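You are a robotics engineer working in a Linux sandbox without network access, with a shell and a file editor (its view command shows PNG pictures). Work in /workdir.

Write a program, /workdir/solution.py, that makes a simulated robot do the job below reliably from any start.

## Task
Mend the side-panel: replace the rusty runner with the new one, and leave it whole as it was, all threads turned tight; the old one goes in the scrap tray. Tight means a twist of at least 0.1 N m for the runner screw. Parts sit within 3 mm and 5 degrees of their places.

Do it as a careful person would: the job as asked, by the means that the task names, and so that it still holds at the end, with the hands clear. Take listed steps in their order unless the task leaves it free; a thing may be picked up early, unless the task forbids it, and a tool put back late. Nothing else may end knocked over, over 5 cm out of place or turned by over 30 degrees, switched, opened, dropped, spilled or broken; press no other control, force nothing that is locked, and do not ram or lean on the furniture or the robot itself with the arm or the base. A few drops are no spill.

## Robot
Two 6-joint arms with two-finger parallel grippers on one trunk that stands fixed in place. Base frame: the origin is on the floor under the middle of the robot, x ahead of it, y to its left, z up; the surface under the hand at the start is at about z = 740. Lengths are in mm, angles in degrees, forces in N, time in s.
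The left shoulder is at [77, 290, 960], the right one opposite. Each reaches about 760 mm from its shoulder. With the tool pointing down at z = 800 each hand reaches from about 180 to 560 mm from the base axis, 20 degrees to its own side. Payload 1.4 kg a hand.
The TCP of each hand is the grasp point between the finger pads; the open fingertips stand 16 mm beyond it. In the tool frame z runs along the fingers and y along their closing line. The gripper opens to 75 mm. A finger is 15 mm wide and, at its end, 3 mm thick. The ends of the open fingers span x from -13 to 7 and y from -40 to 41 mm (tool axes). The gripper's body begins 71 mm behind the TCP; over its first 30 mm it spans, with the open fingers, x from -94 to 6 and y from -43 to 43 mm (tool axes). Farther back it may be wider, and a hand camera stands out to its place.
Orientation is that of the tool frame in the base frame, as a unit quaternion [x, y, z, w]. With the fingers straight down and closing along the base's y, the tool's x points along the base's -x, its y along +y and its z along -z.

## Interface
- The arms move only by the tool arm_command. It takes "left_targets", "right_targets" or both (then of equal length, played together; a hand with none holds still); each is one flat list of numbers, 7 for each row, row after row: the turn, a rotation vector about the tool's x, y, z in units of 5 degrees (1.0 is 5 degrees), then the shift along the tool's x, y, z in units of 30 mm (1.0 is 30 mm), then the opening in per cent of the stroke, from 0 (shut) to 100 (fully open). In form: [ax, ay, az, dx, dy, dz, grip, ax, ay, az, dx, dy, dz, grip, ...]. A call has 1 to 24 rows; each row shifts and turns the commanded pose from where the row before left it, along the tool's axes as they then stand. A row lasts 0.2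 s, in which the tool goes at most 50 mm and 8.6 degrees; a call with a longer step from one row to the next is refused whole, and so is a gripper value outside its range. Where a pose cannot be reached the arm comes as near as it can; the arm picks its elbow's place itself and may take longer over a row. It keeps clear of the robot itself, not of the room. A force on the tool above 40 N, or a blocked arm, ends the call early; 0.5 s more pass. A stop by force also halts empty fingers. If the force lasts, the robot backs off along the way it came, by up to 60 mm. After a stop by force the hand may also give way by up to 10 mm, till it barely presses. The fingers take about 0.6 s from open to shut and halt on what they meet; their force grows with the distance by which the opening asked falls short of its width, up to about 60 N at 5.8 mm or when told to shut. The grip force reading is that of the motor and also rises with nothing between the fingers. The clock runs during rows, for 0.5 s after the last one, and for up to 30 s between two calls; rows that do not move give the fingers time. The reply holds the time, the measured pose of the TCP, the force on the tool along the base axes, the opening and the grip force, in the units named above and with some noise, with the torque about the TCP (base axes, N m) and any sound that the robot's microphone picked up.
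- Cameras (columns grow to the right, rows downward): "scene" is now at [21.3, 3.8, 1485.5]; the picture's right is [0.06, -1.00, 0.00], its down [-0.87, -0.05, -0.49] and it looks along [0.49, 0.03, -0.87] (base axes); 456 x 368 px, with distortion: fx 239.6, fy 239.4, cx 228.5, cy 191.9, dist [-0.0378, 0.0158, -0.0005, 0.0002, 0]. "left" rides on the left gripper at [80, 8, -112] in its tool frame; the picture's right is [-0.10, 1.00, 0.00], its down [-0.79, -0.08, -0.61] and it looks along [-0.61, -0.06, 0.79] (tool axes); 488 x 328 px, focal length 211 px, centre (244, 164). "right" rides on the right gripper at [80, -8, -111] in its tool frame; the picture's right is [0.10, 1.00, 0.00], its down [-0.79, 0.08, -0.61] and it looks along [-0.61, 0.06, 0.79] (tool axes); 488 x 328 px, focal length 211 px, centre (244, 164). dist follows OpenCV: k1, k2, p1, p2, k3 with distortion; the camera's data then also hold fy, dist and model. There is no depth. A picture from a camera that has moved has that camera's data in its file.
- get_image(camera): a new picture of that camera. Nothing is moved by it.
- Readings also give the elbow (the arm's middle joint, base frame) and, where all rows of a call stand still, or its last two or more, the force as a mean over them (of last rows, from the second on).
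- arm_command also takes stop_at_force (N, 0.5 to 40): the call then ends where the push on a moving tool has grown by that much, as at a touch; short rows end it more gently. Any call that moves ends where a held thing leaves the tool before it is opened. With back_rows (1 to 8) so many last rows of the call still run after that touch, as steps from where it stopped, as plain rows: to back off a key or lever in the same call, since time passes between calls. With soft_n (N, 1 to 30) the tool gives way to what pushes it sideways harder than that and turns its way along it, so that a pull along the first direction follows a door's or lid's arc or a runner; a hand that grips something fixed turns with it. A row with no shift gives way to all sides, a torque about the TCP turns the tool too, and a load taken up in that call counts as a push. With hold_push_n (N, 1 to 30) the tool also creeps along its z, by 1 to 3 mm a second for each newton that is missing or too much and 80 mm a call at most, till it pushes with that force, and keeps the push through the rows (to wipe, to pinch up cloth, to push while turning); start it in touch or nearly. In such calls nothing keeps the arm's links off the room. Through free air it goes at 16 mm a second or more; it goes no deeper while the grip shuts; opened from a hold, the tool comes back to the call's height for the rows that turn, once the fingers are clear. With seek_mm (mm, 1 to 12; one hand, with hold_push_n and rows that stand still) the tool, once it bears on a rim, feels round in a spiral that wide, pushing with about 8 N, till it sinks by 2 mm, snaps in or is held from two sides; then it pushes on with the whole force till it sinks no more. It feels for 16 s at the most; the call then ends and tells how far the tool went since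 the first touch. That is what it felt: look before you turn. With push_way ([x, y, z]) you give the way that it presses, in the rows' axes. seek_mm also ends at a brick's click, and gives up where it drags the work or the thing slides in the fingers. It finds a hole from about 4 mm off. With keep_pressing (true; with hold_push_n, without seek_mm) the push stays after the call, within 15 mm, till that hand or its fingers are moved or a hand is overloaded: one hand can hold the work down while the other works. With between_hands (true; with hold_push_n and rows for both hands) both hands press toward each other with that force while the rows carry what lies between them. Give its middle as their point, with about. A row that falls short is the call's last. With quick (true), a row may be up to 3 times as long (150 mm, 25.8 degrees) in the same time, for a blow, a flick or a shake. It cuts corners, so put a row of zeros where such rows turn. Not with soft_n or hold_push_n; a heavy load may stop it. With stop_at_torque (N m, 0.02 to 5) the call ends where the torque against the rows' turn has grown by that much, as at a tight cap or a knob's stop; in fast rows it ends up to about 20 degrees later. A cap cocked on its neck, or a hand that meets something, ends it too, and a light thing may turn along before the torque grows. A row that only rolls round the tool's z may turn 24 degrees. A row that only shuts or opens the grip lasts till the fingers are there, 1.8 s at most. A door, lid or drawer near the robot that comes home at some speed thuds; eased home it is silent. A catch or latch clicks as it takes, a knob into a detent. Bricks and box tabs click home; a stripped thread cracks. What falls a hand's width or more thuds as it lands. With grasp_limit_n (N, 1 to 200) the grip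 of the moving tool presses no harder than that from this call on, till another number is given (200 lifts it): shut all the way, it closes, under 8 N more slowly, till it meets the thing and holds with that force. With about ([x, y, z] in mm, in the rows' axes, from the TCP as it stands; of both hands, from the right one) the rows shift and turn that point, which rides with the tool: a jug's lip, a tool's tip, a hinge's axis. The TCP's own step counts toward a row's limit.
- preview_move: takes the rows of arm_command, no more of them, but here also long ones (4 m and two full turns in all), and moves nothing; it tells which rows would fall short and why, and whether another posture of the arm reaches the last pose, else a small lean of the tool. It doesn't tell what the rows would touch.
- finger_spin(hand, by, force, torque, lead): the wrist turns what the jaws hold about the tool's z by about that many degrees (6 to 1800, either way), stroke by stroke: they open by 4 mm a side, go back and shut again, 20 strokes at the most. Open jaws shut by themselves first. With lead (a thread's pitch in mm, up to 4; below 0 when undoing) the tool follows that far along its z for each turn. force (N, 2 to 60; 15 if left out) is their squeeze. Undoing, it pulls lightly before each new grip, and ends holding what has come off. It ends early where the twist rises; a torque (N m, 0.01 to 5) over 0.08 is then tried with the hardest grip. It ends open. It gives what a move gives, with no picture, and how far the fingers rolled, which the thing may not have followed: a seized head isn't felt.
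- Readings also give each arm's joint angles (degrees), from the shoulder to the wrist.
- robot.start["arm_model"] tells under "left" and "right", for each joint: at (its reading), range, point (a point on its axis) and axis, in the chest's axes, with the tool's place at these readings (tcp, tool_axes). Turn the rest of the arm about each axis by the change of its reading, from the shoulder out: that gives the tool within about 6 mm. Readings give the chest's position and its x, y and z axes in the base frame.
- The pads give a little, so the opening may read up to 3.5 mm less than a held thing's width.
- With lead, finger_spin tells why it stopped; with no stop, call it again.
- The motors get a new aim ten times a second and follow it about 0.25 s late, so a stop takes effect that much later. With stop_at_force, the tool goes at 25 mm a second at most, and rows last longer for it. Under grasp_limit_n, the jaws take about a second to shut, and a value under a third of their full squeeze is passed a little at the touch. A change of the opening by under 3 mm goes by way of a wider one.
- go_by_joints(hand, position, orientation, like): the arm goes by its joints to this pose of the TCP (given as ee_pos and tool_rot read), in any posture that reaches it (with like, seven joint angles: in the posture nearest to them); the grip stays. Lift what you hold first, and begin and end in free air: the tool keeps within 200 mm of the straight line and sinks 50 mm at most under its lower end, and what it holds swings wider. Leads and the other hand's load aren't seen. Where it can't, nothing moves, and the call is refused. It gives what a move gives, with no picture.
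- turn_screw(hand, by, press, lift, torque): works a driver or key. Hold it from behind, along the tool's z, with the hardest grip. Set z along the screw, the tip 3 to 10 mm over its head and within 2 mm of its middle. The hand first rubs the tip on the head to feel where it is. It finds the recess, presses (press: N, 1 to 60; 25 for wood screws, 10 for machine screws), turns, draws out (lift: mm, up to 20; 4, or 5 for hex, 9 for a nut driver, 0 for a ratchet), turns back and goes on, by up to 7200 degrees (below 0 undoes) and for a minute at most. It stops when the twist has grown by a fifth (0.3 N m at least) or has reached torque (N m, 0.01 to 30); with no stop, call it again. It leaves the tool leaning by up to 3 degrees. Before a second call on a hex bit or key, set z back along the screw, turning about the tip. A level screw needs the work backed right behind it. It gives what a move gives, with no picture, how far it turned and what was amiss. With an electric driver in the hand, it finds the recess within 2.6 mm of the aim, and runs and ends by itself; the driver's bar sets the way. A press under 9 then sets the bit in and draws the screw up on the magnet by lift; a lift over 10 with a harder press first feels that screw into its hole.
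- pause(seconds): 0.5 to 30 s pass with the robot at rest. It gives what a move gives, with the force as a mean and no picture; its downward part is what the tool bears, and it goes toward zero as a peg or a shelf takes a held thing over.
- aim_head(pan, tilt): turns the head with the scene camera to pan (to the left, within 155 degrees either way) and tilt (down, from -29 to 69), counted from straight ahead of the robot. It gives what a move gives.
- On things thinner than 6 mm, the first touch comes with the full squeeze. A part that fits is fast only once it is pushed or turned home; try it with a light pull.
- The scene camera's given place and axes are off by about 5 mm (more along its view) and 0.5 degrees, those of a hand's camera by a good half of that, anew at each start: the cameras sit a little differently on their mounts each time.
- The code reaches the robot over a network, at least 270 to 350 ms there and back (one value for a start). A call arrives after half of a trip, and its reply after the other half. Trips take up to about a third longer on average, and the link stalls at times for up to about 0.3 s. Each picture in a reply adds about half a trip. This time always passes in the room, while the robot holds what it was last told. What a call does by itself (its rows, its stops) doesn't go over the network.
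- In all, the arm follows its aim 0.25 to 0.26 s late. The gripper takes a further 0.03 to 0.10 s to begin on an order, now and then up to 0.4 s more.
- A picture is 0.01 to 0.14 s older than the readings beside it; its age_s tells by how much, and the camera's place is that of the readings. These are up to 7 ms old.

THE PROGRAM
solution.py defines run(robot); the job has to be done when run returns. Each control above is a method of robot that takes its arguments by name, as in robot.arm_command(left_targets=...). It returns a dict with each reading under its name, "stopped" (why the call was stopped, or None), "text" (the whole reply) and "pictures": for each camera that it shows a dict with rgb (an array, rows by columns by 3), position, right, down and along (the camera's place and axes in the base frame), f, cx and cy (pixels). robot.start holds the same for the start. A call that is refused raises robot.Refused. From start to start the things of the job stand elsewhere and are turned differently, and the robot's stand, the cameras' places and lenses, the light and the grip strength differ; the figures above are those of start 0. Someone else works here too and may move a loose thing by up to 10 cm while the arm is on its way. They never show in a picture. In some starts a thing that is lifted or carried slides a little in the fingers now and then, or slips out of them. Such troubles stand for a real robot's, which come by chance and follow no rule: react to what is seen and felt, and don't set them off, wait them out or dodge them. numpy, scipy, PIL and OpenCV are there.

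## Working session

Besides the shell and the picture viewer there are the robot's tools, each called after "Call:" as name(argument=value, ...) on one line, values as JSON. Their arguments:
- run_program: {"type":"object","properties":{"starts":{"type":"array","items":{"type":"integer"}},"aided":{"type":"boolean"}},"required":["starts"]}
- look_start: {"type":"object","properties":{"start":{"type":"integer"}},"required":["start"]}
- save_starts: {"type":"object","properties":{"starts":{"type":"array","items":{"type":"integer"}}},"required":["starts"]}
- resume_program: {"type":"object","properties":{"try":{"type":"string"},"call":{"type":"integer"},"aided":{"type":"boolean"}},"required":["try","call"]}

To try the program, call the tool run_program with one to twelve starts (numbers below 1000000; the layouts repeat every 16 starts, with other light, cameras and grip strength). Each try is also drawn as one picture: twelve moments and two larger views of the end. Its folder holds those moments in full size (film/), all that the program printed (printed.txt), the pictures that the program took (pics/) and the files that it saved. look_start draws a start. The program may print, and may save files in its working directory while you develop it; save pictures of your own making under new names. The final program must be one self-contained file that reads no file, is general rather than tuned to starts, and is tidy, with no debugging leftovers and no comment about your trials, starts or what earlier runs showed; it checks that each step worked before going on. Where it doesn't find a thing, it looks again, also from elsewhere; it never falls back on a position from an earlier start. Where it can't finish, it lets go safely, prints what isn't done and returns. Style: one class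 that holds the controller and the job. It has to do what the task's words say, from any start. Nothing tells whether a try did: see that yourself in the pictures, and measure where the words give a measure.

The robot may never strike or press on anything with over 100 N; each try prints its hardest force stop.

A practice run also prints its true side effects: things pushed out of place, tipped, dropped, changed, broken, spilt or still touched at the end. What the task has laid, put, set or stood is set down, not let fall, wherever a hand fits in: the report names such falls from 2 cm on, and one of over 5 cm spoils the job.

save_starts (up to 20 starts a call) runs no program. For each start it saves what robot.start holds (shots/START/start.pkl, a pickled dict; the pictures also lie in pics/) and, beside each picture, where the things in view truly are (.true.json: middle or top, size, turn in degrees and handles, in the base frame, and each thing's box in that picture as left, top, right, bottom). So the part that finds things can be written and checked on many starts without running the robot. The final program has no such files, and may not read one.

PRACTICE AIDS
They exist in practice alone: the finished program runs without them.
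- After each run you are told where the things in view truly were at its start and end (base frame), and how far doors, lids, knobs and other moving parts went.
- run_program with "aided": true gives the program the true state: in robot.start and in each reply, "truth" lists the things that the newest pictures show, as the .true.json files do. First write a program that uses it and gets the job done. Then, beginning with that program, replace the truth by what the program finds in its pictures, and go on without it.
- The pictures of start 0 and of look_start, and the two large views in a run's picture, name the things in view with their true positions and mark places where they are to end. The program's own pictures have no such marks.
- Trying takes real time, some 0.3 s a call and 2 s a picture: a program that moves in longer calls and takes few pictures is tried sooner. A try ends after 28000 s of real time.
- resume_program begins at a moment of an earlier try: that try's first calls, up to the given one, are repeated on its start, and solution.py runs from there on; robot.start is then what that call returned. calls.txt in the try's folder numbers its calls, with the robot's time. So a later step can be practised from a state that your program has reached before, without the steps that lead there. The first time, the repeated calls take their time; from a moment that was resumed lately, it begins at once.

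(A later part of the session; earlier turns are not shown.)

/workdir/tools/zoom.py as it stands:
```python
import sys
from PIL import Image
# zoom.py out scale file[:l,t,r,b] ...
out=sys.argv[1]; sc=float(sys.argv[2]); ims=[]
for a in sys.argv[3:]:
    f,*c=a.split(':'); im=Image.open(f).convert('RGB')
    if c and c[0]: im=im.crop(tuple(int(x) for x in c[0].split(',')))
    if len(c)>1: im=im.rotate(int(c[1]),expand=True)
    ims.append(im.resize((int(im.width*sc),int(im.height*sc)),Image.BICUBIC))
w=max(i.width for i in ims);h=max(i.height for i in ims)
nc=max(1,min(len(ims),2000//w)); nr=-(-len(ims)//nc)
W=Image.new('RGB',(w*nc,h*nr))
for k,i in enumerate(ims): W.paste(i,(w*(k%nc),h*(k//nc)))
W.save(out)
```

View /workdir/view/a.png

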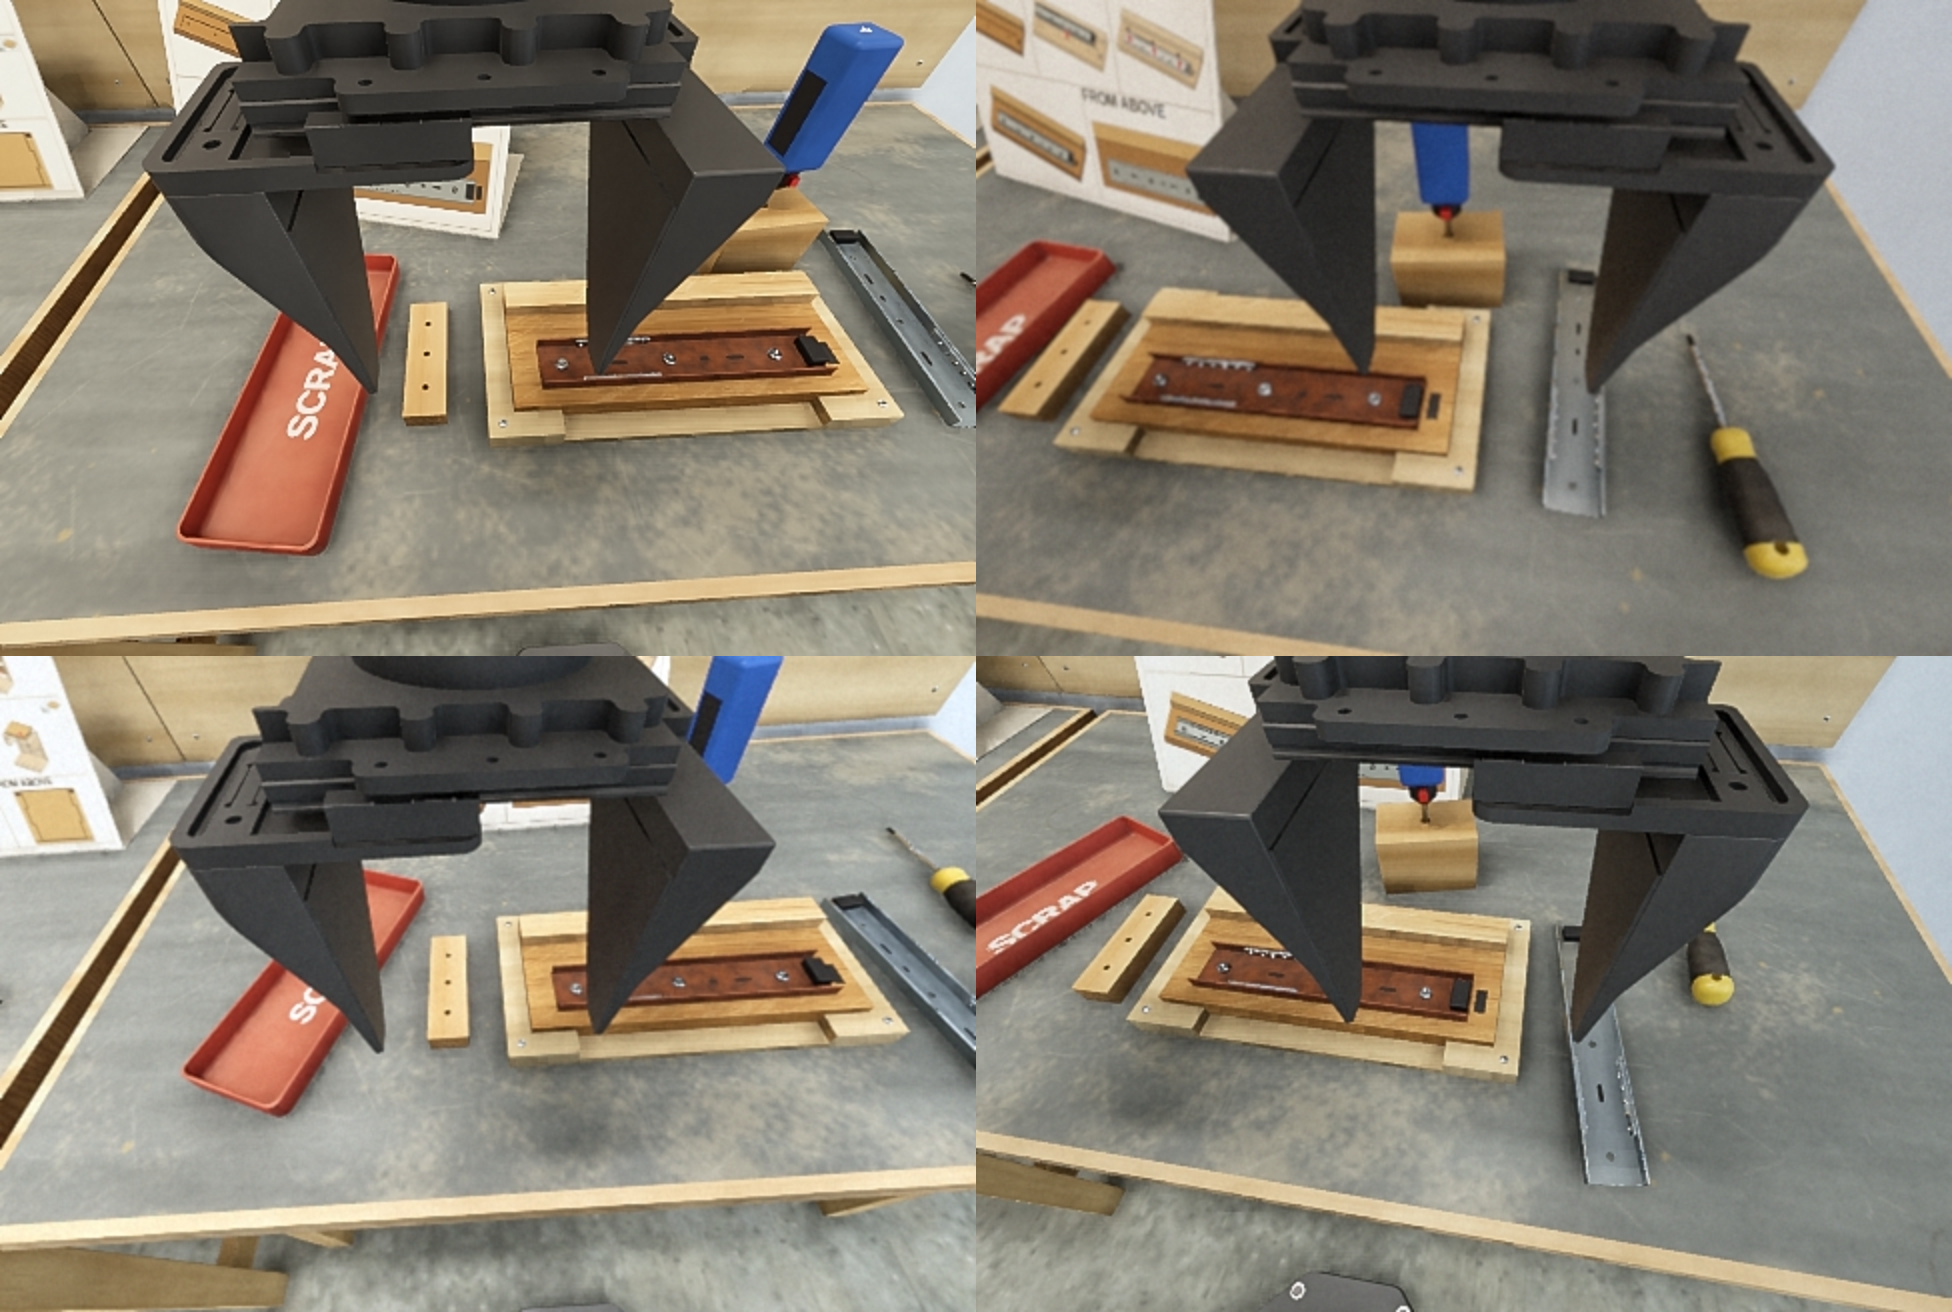

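```bash
cd /workdir; mkdir -p dev; cat > dev/kin.py <<'E'
import numpy as np
from scipy.spatial.transform import Rotation as Rot

def rv(v): return Rot.from_rotvec(v).as_matrix()
def Rz(d): return rv([0,0,np.radians(d)])
def Ry(d): return rv([0,np.radians(d),0])
def Rx(d): return rv([np.radians(d),0,0])
DOWN=np.diag([-1.,1.,-1.])
def tool(az,tilt=0.,roll=0.):
    "fingers lean by tilt from straight down toward azimuth az"
    return Rz(az)@Ry(-tilt)@DOWN@Rz(roll)

class Arm:
    def __init__(s,m,chest):
        k=[0,1,3,4,5,6]; s.k=k
        s.at=np.radians(np.array(m['at']))[k]; s.rng=np.radians(np.array(m['range']))[k]
        s.pt=np.array(m['point'])[k]+chest; a=np.array(m['axis'])[k]; s.ax=a/np.linalg.norm(a,axis=1)[:,None]
        s.p0=np.array(m['tcp'])+chest; u,_,vt=np.linalg.svd(np.array(m['tool_axes']).T); s.R0=u@vt
    def fk(s,q,full=False):
        R=np.eye(3); t=np.zeros(3); P=[];A=[]
        for i in range(6):
            P.append(R@s.pt[i]+t);A.append(R@s.ax[i])
            a=s.ax[i];K=np.array([[0,-a[2],a[1]],[a[2],0,-a[0]],[-a[1],a[0],0]]);d=q[i]-s.at[i]
            Ri=np.eye(3)+np.sin(d)*K+(1-np.cos(d))*K@K
            t=t+R@(s.pt[i]-Ri@s.pt[i]); R=R@Ri
        p=R@s.p0+t; R=R@s.R0
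        return (p,R,np.array(P),np.array(A)) if full else (p,R)
    def ik(s,p,R,q=None,n=60):
        q=s.at.copy() if q is None else q.copy()
        for _ in range(n):
            pp,RR,P,A=s.fk(q,True)
            e=np.r_[p-pp,200*Rot.from_matrix(R@RR.T).as_rotvec()]
            if np.linalg.norm(e)<0.05: break
            J=np.r_[np.cross(A,pp-P).T,200*A.T]
            dq=np.linalg.solve(J.T@J+100*np.eye(6),J.T@e)
            dq*=min(1,0.4/np.abs(dq).max())
            q=np.clip(q+dq,s.rng[:,0],s.rng[:,1])
        return q,np.linalg.norm(e)
E
cat > dev/reach.py <<'E'
import sys,pickle; sys.path.insert(0,'dev')
from kin import *
d=pickle.load(open('shots/0/start.pkl','rb'))
A={h:Arm(d['arm_model'][h],np.array(d['chest position'])) for h in ['left','right']}
a=A['right']
for tilt in [0,20,30,40,45,50,60,70,80,90]:
    out=[]
    for z in [870,900,930,960,1000]:
        ok=[r for r in range(200,800,10) if a.ik(np.array([60+r,-300,z]),tool(0,tilt))[1]<1]
        out.append((z,min(ok),max(ok)) if ok else None)
    print(tilt,out, np.degrees(a.ik(np.array([60+500,-300,900]),tool(0,tilt))[0]).round())
E
python3 dev/reach.py
```

```text
0 [(870, 200, 460), (900, 200, 450), (930, 200, 430), (960, 200, 400), (1000, 200, 350)] [ 0. 75.  4. 88. 90.  0.]
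20 [(870, 200, 550), (900, 200, 540), (930, 200, 530), (960, 200, 510), (1000, 200, 490)] [ 0. 45. 60. 55. 90.  0.]
30 [(870, 200, 600), (900, 200, 590), (930, 200, 570), (960, 200, 560), (1000, 200, 540)] [ 0. 35. 80. 36. 90.  0.]
40 [(870, 200, 640), (900, 200, 630), (930, 200, 620), (960, 200, 610), (1000, 200, 590)] [ 0. 27. 96. 17. 90.  0.]
45 [(870, 200, 660), (900, 200, 650), (930, 200, 640), (960, 200, 630), (1000, 200, 610)] [  0.  24. 102.   8.  90.   0.]
50 [(870, 200, 680), (900, 200, 670), (930, 200, 660), (960, 200, 650), (1000, 200, 640)] [  0.  22. 109.  -1.  90.   0.]
60 [(870, 260, 710), (900, 200, 710), (930, 200, 700), (960, 200, 690), (1000, 200, 680)] [  0.  20. 120. -20.  90.   0.]
70 [(870, 310, 740), (900, 290, 740), (930, 210, 730), (960, 200, 730), (1000, 200, 720)] [  0.  21. 129. -40.  90.  -0.]
80 [(870, 370, 760), (900, 330, 760), (930, 320, 760), (960, 230, 750), (1000, 210, 750)] [  0.  26. 135. -61.  90.  -0.]
90 [(870, 510, 770), (900, 470, 770), (930, 390, 770), (960, 340, 770), (1000, 240, 770)] [  0.  34. 138. -82.  90.  -0.]
```

```bash
cd /workdir; cat > dev/base.py <<'E'
import pickle, time, cv2
np.set_printoptions(precision=1,suppress=True,linewidth=200)
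class B:
    def __init__(s,robot):
        s.r=robot; s.last=robot.start; s.log=[]; s.n=0
        st=robot.start
        s.cmd={h:s.pose(h) for h in ('left','right')}
        s.grip={h:(100. if st[h+'_finger_gap']>70 else 0.) for h in ('left','right')}
        s.truth={}; s.note('start',st)
    def note(s,name,rep):
        s.last={**s.last,**rep} ; s.log.append((name,rep))
        for t in rep.get('truth',[]) or []:
            if 'centre' in t: s.truth[t['name']]=t
        return rep
    def pose(s,h):
        return np.array(s.last[h+'_ee_pos'],float),Rot.from_quat(s.last[h+'_tool_rot']).as_matrix()
    def call(s,name,**k):
        s.n+=1
        return s.note(name,getattr(s.r,name)(**k))
    def show(s,h,tag=''):
        p,R=s.pose(h);c,C=s.cmd[h];l=s.last
        print(f"#{s.n} t={l['time_s']:.1f} {tag} {h} p",p,'err',p-c,np.degrees(Rot.from_matrix(R@C.T).as_rotvec()),'F',l[h+'_ft_force'],'T',l[h+'_wrist_torque'],'gap',l[h+'_finger_gap'],l[h+'_grasp_force'],l.get('stopped'))
    def rows(s,h,p,R,step=40,astep=7,grip=None,hold=0,frm=None):
        c,C=frm or s.cmd[h]; w=Rot.from_matrix(C.T@R).as_rotvec()
        n=max(1,int(np.ceil(max(np.linalg.norm(p-c)/step,np.degrees(np.linalg.norm(w))/astep))))
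        if grip is not None: s.grip[h]=grip
        out=[]
        for i in range(n):
            Ci=C@rv(w*i/n)
            out.append([*(np.degrees(w/n)/5),*(Ci.T@(p-c)/n/30),s.grip[h]])
        out+=[[0,0,0,0,0,0,s.grip[h]]]*hold
        return out
    def move(s,h,p,R=None,step=40,astep=7,grip=None,hold=0,tag='',**k):
        p=np.array(p,float); R=s.cmd[h][1] if R is None else R
        rows=s.rows(h,p,R,step,astep,grip,hold)
        for i in range(0,len(rows),24):
            rep=s.call('arm_command',**{h+'_targets':[float(x) for r in rows[i:i+24] for x in r]},**k)
            if rep['stopped']: break
        s.cmd[h]=(p,R); s.show(h,tag)
        if rep['stopped']: s.cmd[h]=s.pose(h)
        return rep
    def pic(s,c):
        return s.call('get_image',camera=c)['pictures'][c]
    def save(s):
        pickle.dump(s.log,open('log.pkl','wb'))
def run(robot):
    b=B(robot)
    try: job(b)
    finally: b.save()
E
cat > dev/e1.py <<'E'
def job(b):
    print(b.r.start['truth'])
    print([x for x in dir(b.r) if not x.startswith('_')])
    r=b.call('arm_command',left_targets=[0,0,0,0,0,0,100]); print(r['text'],list(r),list(r.get('pictures',{}))); b.show('left')
    r=b.call('arm_command',left_targets=[0,0,0,0,0,0,100]); b.show('left')
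    b.move('left',[330,260,930],tool(0,20))
    for i in range(3):
        r=b.call('arm_command',left_targets=[0,0,0,0,0,0,100]); b.show('left')
    b.move('right',[330,-330,930],tool(0,20))
    b.pic('scene')
    b.move('left',[520,200,900],tool(0,30)); b.pic('left')
    b.move('left',[450,200,830],tool(0,0)); b.pic('left')
    b.move('left',[430,200,900],tool(0,0))
    b.move('left',[415,60,830],tool(-20,0)); b.pic('left')
    b.move('left',[415,60,900],tool(-20,0))
    b.move('left',[330,260,930],tool(0,20))
    b.move('right',[470,-277,850],tool(0,0)); b.pic('right')
    b.move('right',[430,-277,900],tool(0,0))
    b.move('right',[415,-80,830],tool(20,0)); b.pic('right')
    b.move('right',[480,-157,880],tool(6,30)); b.pic('right')
    b.move('right',[480,-277,900],tool(6,30))
    b.move('right',[560,-260,870],tool(80,30)); b.pic('right')
E
cat dev/kin.py dev/base.py dev/e1.py > solution.py
```

```text
(no output)
```

Call:
run_program(starts=[1], aided=true)

```text
start 1: the program ran to its end; ended at 34 s after 27 calls; force stops 0; side effects: none; picture: runs/002_start1/film.png
truly, at the start (base frame, mm): runner middle [475.0, -277.0, 746.0], turned -4.0 degrees; runner screw middle [415.0, 85.0, 765.0], turned -90.0 degrees; runner screw middle [415.0, -10.0, 765.0], turned -90.0 degrees; runner screw middle [415.0, -105.0, 765.0], turned -90.0 degrees; rusty runner middle [415.0, -20.0, 773.0], turned -90.0 degrees; scrap tray top [429.0, 306.0, 744.0], turned -7.0 degrees; electric cross screwdriver middle [576.0, -147.0, 899.0], turned -84.0 degrees; way bar (green end pushed in: it drives in; red: o middle [581.0, -146.0, 848.0], slid to -5.0 (shut -5.0, open 5.0); oak side-panel middle [440.0, -20.0, 766.0], turned -90.0 degrees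; electric cross screwdriver shaft middle [576.0, -147.0, 795.0], turned to -0.0 degrees (shut 0.0, open 360.0); scrap tray middle [429.0, 306.0, 754.0], turned -7.0 degrees; cross screwdriver middle [424.0, -392.0, 755.0], turned 5.0 degrees; tool block middle [575.0, -147.0, 775.0], turned -84.0 degrees
truly, at the end (base frame, mm): runner middle [475.0, -277.0, 746.0], turned -4.0 degrees; runner screw middle [415.0, 85.0, 765.0], turned -90.0 degrees; runner screw middle [415.0, -10.0, 765.0], turned -90.0 degrees; runner screw middle [415.0, -105.0, 765.0], turned -90.0 degrees; rusty runner middle [415.0, -20.0, 773.0], turned -90.0 degrees; scrap tray top [429.0, 306.0, 744.0], turned -7.0 degrees; way bar (green end pushed in: it drives in; red: o middle [581.0, -146.0, 848.0], slid to -5.0 (shut -5.0, open 5.0); electric cross screwdriver middle [576.0, -147.0, 899.0], turned -84.0 degrees; electric cross screwdriver shaft middle [576.0, -147.0, 795.0], turned to -0.0 degrees (shut 0.0, open 360.0); tool block middle [575.0, -147.0, 775.0], turned -84.0 degrees; scrap tray middle [429.0, 306.0, 754.0], turned -7.0 degrees; cross screwdriver middle [424.0, -392.0, 755.0], turned 5.0 degrees; oak side-panel middle [440.0, -20.0, 766.0], turned -90.0 degrees; leaflet middle [763.0, 305.0, 873.0], turned -105.0 degrees
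truly, parts that move: way bar (green end pushed in: it drives in; red: o slides from -5 (shut) to 5 (open) mm: -5 at the start, -5 to -5 on the way, -5 at the end; electric cross screwdriver shaft turns from 0 (shut) to 360 (open) degrees: -0 at the start, -0 to -0 on the way, -0 at the end
] F [0.6, 0.4, -0.4] T [0.03, 0.02, 0.0] gap 75.1 0.1 None
#2 t=1.9  left p [297.9 154.9 971.2] err [0.1 0.1 0. ] [-0.  -0.   0.1] F [0.0, 0.4, 0.8] T [-0.03, 0.02, 0.0] gap 75.1 0.1 None
#3 t=3.5  left p [331.  260.7 928.9] err [ 1.   0.7 -1.1] [0.3 0.3 0.2] F [2.3, -1.0, 0.0] T [-0.02, 0.02, 0.04] gap 75.1 0.1 None
#4 t=4.5  left p [330.7 261.  928.6] err [ 0.7  1.  -1.4] [0.2 0.3 0.3] F [0.3, -0.8, -0.7] T [-0.02, 0.01, 0.0] gap 75.1 0.0 None
#5 t=5.5  left p [330.7 261.  928.5] err [ 0.7  1.  -1.5] [0.2 0.4 0.3] F [1.6, 0.1, 0.0] T [-0.01, 0.02, 0.02] gap 75.1 0.1 None
#6 t=6.5  left p [330.6 261.  928.5] err [ 0.6  1.  -1.5] [0.2 0.4 0.3] F [1.7, -0.6, 0.4] T [0.04, 0.05, 0.01] gap 75.1 0.1 None
#7 t=8.2  right p [ 331.1 -330.8  929.8] err [ 1.1 -0.8 -0.2] [-0.3  0.5 -0.1] F [1.6, 0.9, -0.5] T [-0.02, 0.05, -0.03] gap 75.1 0.0 None
#9 t=10.7  left p [515.6 202.8 899.8] err [-4.4  2.8 -0.2] [-0.1  0.2 -0. ] F [-2.7, 2.0, -1.1] T [0.0, -0.02, -0.01] gap 75.1 0.1 None
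#11 t=13.0  left p [450.9 200.9 831.9] err [0.9 0.9 1.9] [ 0.2 -0.6 -0.2] F [-1.8, 1.2, 0.4] T [-0.01, -0.02, 0.01] gap 75.1 0.1 None
#13 t=14.7  left p [430.2 203.4 892.7] err [ 0.2  3.4 -7.3] [0.5 0.5 0. ] F [-1.5, 0.9, -0.8] T [-0.02, 0.01, -0.02] gap 75.1 0.0 None
#14 t=16.4  left p [413.6  62.9 834. ] err [-1.4  2.9  4. ] [ 0.1 -0.2  0.4] F [-3.6, 1.8, 0.5] T [0.0, -0.01, 0.04] gap 75.1 0.2 None
#16 t=18.1  left p [412.1  63.  888.6] err [ -2.9   3.  -11.4] [0.9 1.2 0.3] F [-2.2, 1.0, -0.9] T [-0.05, 0.02, -0.02] gap 75.1 0.0 None
#17 t=20.1  left p [330.7 260.7 929.9] err [ 0.7  0.7 -0.1] [0.2 0.4 0.3] F [2.9, -0.5, 1.3] T [0.01, 0.07, 0.01] gap 75.1 0.1 None
#18 t=21.9  right p [ 470.4 -279.4  851.7] err [ 0.4 -2.4  1.7] [ 0.6 -0.6  0.5] F [-3.2, 0.6, -0.3] T [0.01, -0.04, 0.05] gap 75.1 0.1 None
#20 t=23.6  right p [ 433.9 -279.1  896.6] err [ 3.9 -2.1 -3.4] [ 0.5 -0.3  0.5] F [3.2, -1.2, 0.2] T [0.04, -0.03, 0.03] gap 75.1 0.0 None
#21 t=25.7  right p [413.8 -82.2 833.1] err [-1.2 -2.2  3.1] [ 0.5 -0.3  0.4] F [-0.8, -0.6, 1.0] T [0.04, 0.03, 0.03] gap 75.1 0.0 None
#23 t=28.0  right p [ 478.4 -155.5  875.2] err [-1.6  1.5 -4.8] [-0.   1.1  0.9] F [3.0, 1.2, 0.0] T [-0.05, 0.05, -0.01] gap 75.1 0.1 None
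#25 t=30.1  right p [ 484.  -276.9  896.6] err [ 4.   0.1 -3.4] [-0.1  0.1 -0.2] F [0.7, 0.6, 0.2] T [0.03, -0.03, -0.05] gap 75.1 0.0 None
#26 t=33.2  right p [ 560.8 -260.4  874.5] err [ 0.8 -0.4  4.5] [-0.8 -0.7 -0.4] F [-4.7, 0.7, -0.3] T [-0.03, -0.03, -0.04] gap 75.1 0.0 None
```

```bash
cd /workdir; ls runs/002_start1 runs/002_start1/*/; cat runs/002_start1/calls.txt | cut -c1-200; head -c 6000 runs/002_start1/printed.txt | tail -c 3500
```

```text
runs/002_start1:
calls.txt
film
film.png
log.pkl
pics
printed.txt
solution.py

runs/002_start1/film/:
00_0s.png
01_6s.png
02_6s.png
03_8s.png
04_15s.png
05_15s.png
06_20s.png
07_20s.png
08_26s.png
09_33s.png
10_33s.png
11_34s.png

runs/002_start1/pics/:
000_left.json
000_left.png
000_right.json
000_right.png
000_scene.json
000_scene.png
009_scene.json
009_scene.png
011_left.json
011_left.png
013_left.json
013_left.png
017_left.json
017_left.png
022_right.json
022_right.png
026_right.json
026_right.png
028_right.json
028_right.png
032_right.json
032_right.png
1 0.9 s arm_command
2 1.9 s arm_command
3 3.5 s arm_command
4 4.5 s arm_command
5 5.5 s arm_command
6 6.5 s arm_command
7 8.2 s arm_command
8 8.5 s get_image
9 10.7 s arm_command
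10 11.0 s get_image
11 13.0 s arm_command
12 13.3 s get_image
13 14.7 s arm_command
14 16.4 s arm_command
15 16.7 s get_image
16 18.1 s arm_command
17 20.1 s arm_command
18 21.9 s arm_command
19 22.2 s get_image
20 23.6 s arm_command
21 25.7 s arm_command
22 26.0 s get_image
23 28.0 s arm_command
24 28.3 s get_image
25 30.1 s arm_command
26 33.2 s arm_command
27 33.5 s get_image
ht_ft_force: [0.1, -0.5, -0.1]
right_mean force: [-0.06, 0.23, 0.1]
right_wrist_torque: [0.0, 0.0, -0.04]
right_finger_gap: 75.1
right_grasp_force: 0.0
right_joint angles: [17.4, 15.3, 0.0, 89.1, 75.2, 89.3, 17.3]
right_elbow: [146.0, -272.9, 1215.1]
left joints allow a turn about the tool's z of: [150.0, -90.0]
chest position: [-0.1, 0.0, 960.0]
chest axes: [[1.0, 0.0, 0.0], [0.0, 1.0, 0.0], [0.0, 0.0, 1.0]]
head pan, tilt: [1.4, 61.1] ['stopped', 'text', 'time_s', 'left_ee_pos', 'left_tool_rot', 'left_ft_force', 'left_mean force', 'left_wrist_torque', 'left_finger_gap', 'left_grasp_force', 'left_joint angles', 'left_elbow', 'right_ee_pos', 'right_tool_rot', 'right_ft_force', 'right_mean force', 'right_wrist_torque', 'right_finger_gap', 'right_grasp_force', 'right_joint angles', 'right_elbow', "left joints allow a turn about the tool's z of", 'chest position', 'chest axes', 'head pan, tilt', 'truth', 'pictures'] []
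#1 t=0.9  left p [297.9 154.9 971.2] err [0.1 0.1 0. ] [-0.  -0.   0.1] F [0.6, 0.4, -0.4] T [0.03, 0.02, 0.0] gap 75.1 0.1 None
#2 t=1.9  left p [297.9 154.9 971.2] err [0.1 0.1 0. ] [-0.  -0.   0.1] F [0.0, 0.4, 0.8] T [-0.03, 0.02, 0.0] gap 75.1 0.1 None
#3 t=3.5  left p [331.  260.7 928.9] err [ 1.   0.7 -1.1] [0.3 0.3 0.2] F [2.3, -1.0, 0.0] T [-0.02, 0.02, 0.04] gap 75.1 0.1 None
#4 t=4.5  left p [330.7 261.  928.6] err [ 0.7  1.  -1.4] [0.2 0.3 0.3] F [0.3, -0.8, -0.7] T [-0.02, 0.01, 0.0] gap 75.1 0.0 None
#5 t=5.5  left p [330.7 261.  928.5] err [ 0.7  1.  -1.5] [0.2 0.4 0.3] F [1.6, 0.1, 0.0] T [-0.01, 0.02, 0.02] gap 75.1 0.1 None
#6 t=6.5  left p [330.6 261.  928.5] err [ 0.6  1.  -1.5] [0.2 0.4 0.3] F [1.7, -0.6, 0.4] T [0.04, 0.05, 0.01] gap 75.1 0.1 None
#7 t=8.2  right p [ 331.1 -330.8  929.8] err [ 1.1 -0.8 -0.2] [-0.3  0.5 -0.1] F [1.6, 0.9, -0.5] T [-0.02, 0.05, -0.03] gap 75.1 0.0 None
#9 t=10.7  left p [515.6 202.8 899.8] err [-4.4  2.8 -0.2] [-0.1  0.2 -0. ] F [-2.7, 2.0, -1.1] T [0.0, -0.02, -0.01] gap 75.1 0.1 None
#11 t=13.0  left p [450.9 200.9 831.9] err [0.9 0.9 1.9] [ 0.2 -0.6 -0.2] F [-1.8, 1.2, 0.4] T [-0.01, -0.02, 0.01] gap 75.1 0.1 None
#13 t=14.7  left p [430.2 203.4 892.7] err [ 0.2  3.4 -7.3] [0.5 0.5 0. ] F [-1.5, 0.9, -0.8] T [-0.02, 0.01, -0.02] gap 75.1 0.0 None
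#14 t=16.4  left p [413.6  62.9 834. ] err [-1.4  2.9  4. ] [ 0.1 -0.2  0.4] F [-3.6, 1.8, 0.5] T [0.0, -0.01, 0.04] gap 75.1 0.2 None
#16 t=18.1  left p [412.1  63.  888.6] err [ -2.9   3.  -11.4] [0.9 1.2 0.3] F [-2.2, 1.0, -0.9] T [-0.05, 0.02, -0.02] gap 75.1 0.0 None
#17 t=20.1  left p [330.7 260.7 929.9] err [ 0.7  0.7 -0.1] [0.2 0.4 0.3] F [2.9, -0.5, 1.3] T [0.01, 0.07, 0.01] gap 75.1 0.1 None
#18 t=21.9  right p [ 470.4 -279.4  851.7] err [ 0.4 -2.4  1.7] [ 0.6 -0.6  0.5] F [-3.2, 0.6, -0.3] T [0.01, -0.04, 0.05] gap 75.1 0.1 None
#20 t=23.6  right p [ 433.9 -279.1  896.6] err [ 3.9 -2.1 -3.4] [ 0.5 -0.3  0.5] F [3.2, -1.2, 0.2] T [0.04, -0.03, 0.03] gap 75.1 0.0 None
#21 t=25.7  right p [413.8 -82.2 833.1] err [-1.2 -2.2  3.1] [ 0.5 -0.3  0.4] F [-0.8, -0.6, 1.0] T [0.04, 0.03, 0.03] gap 75.1 0.0 None
#23 t=28.0  right p [ 478.4 -155.5  875.2] err [-1.6  1.5 -4.8] [-0.   1.1  0.9] F [3.0, 1.2, 0.0] T [-0.05, 0.05, -0.01] gap 75.1 0.1 None
#25 t=30.1  right p [ 484.  -276.9  896.6] err [ 4.   0.1 -3.4] [-0.1  0.1 -0.2] F [0.7, 0.6, 0.2] T [0.03, -0.03, -0.05] gap 75.1 0.0 None
#26 t=33.2  right p [ 560.8 -260.4  874.5] err [ 0.8 -0.4  4.5] [-0.8 -0.7 -0.4] F [-4.7, 0.7, -0.3] T [-0.03, -0.03, -0.04] gap 75.1 0.0 None
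```

View /workdir/runs/002_start1/film.png

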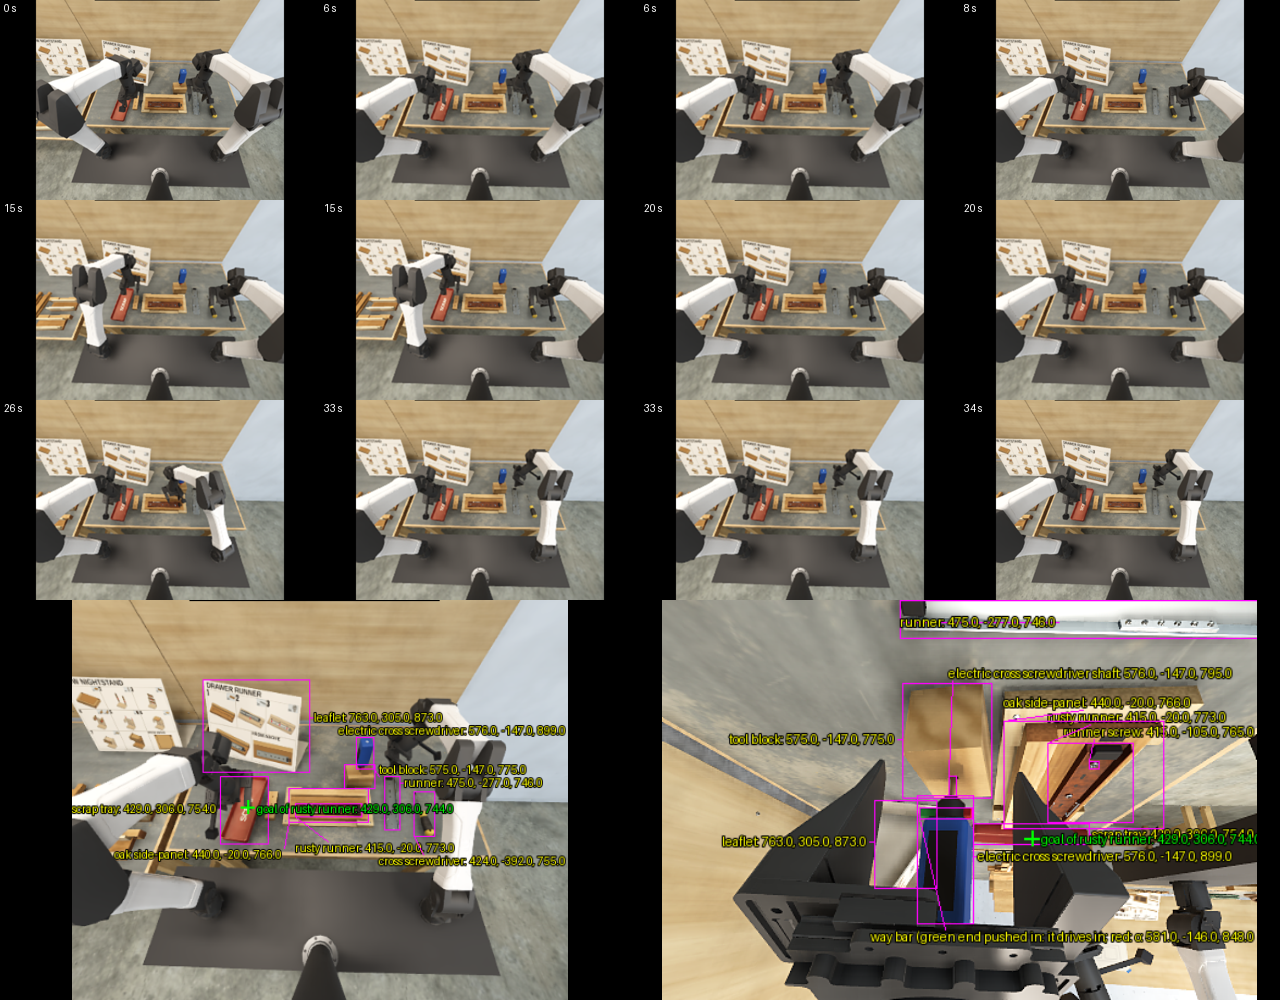

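```bash
cd /workdir; P=runs/002_start1/pics; python3 tools/zoom.py view/a.png 2 $P/011_left.png::180 $P/013_left.png::180 $P/017_left.png::180 $P/022_right.png::180 $P/026_right.png::180 $P/032_right.png::180; python3 tools/zoom.py view/b.png 5 $P/009_scene.png:90,50,380,240
```

```text
(no output)
```

View /workdir/view/a.png

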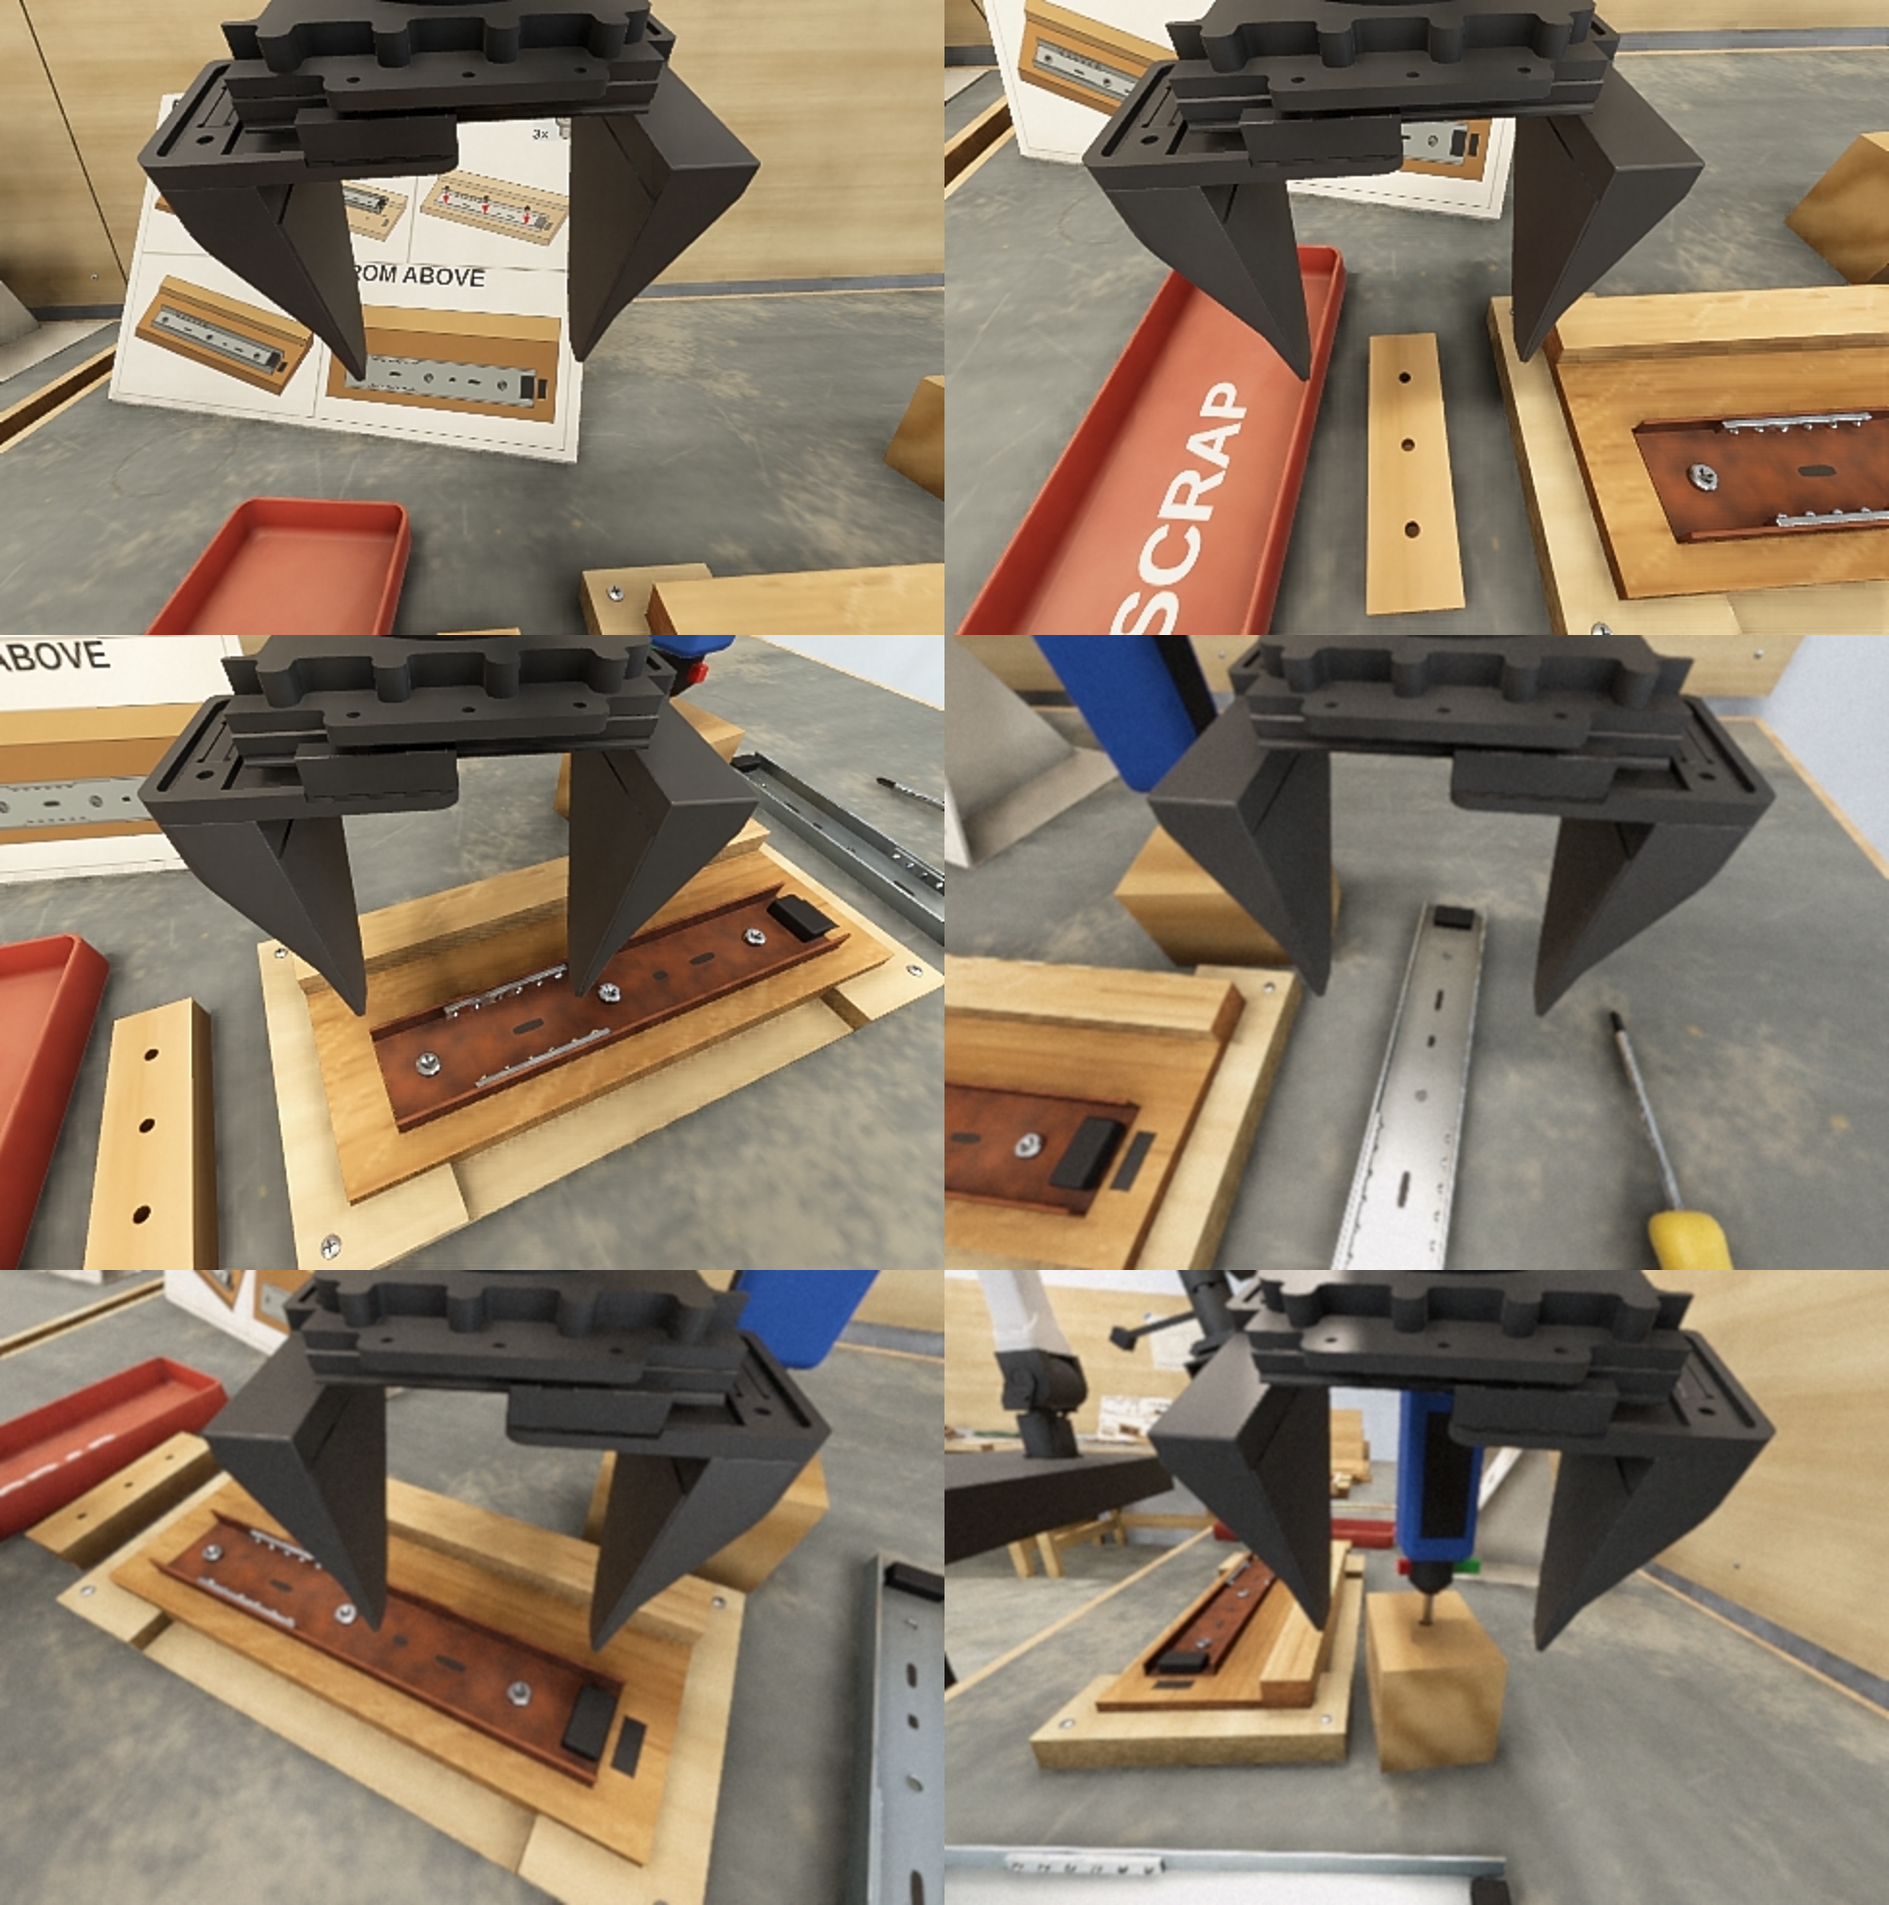

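View /workdir/view/b.png

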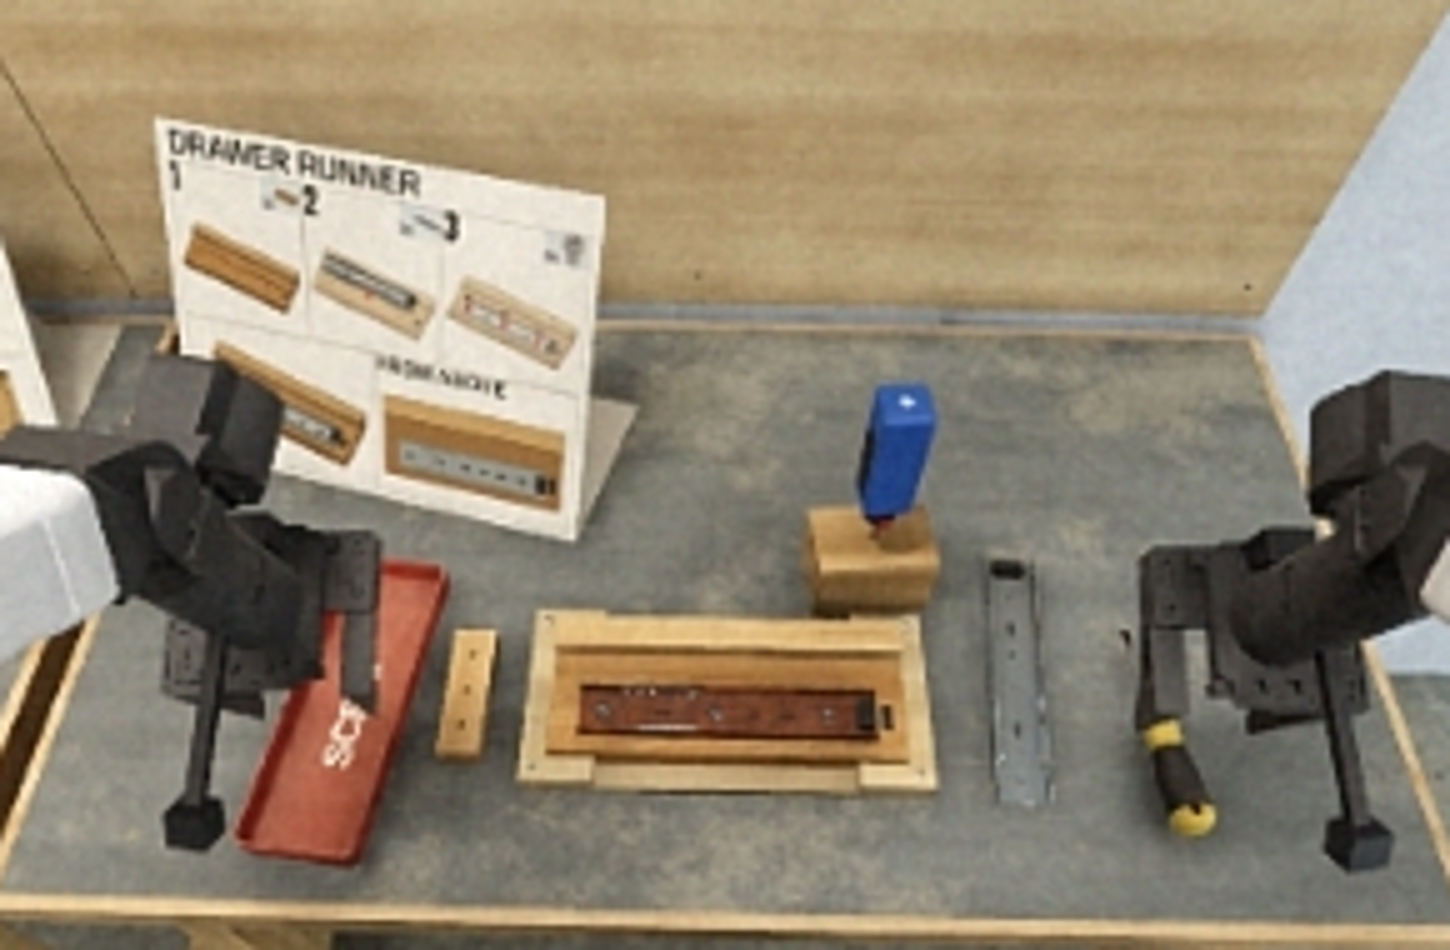

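```bash
cd /workdir; cat > dev/e2.py <<'E'
def tr(b,*names):
    for t in b.last['truth']:
        if any(n in t['name'] for n in names): print('    ',{k:v for k,v in t.items() if k not in('box','size','shut_open','moves')})
def job(b):
    b.move('left',[330,260,930],tool(0,20))
    D=np.array([576,-147,900.]); R=tool(6,60)
    b.move('right',[400,-170,950],R)
    b.move('right',D-70*R[:,2],R); b.pic('right')
    b.move('right',D+[0,0,2],R,step=15); b.pic('right')
    b.move('right',D+[0,0,2],R,grip=0,hold=4); b.pic('right'); b.pic('scene'); tr(b,'electric','block')
    b.move('right',D+[0,0,100],R,step=12); tr(b,'electric','block'); b.pic('scene'); tr(b,'electric','block')
    P=np.array([415,-105,980.]); R=tool(25,60)
    b.move('right',P,R); b.pic('scene'); tr(b,'electric'); b.pic('right')
    b.move('left',[400,60,850],tool(-70,10)); b.pic('left'); tr(b,'electric')
    for ax in range(3):
        for d in [2,4,6,8,10,12,10,8,6,4,2,0,-2,-4,-6,-8,-10,-12,-8,-4,0]:
            b.move('right',P+d*np.eye(3)[ax],R,tag=f'{ax} {d}')
E
cat dev/kin.py dev/base.py dev/e2.py > solution.py
```

```text
(no output)
```

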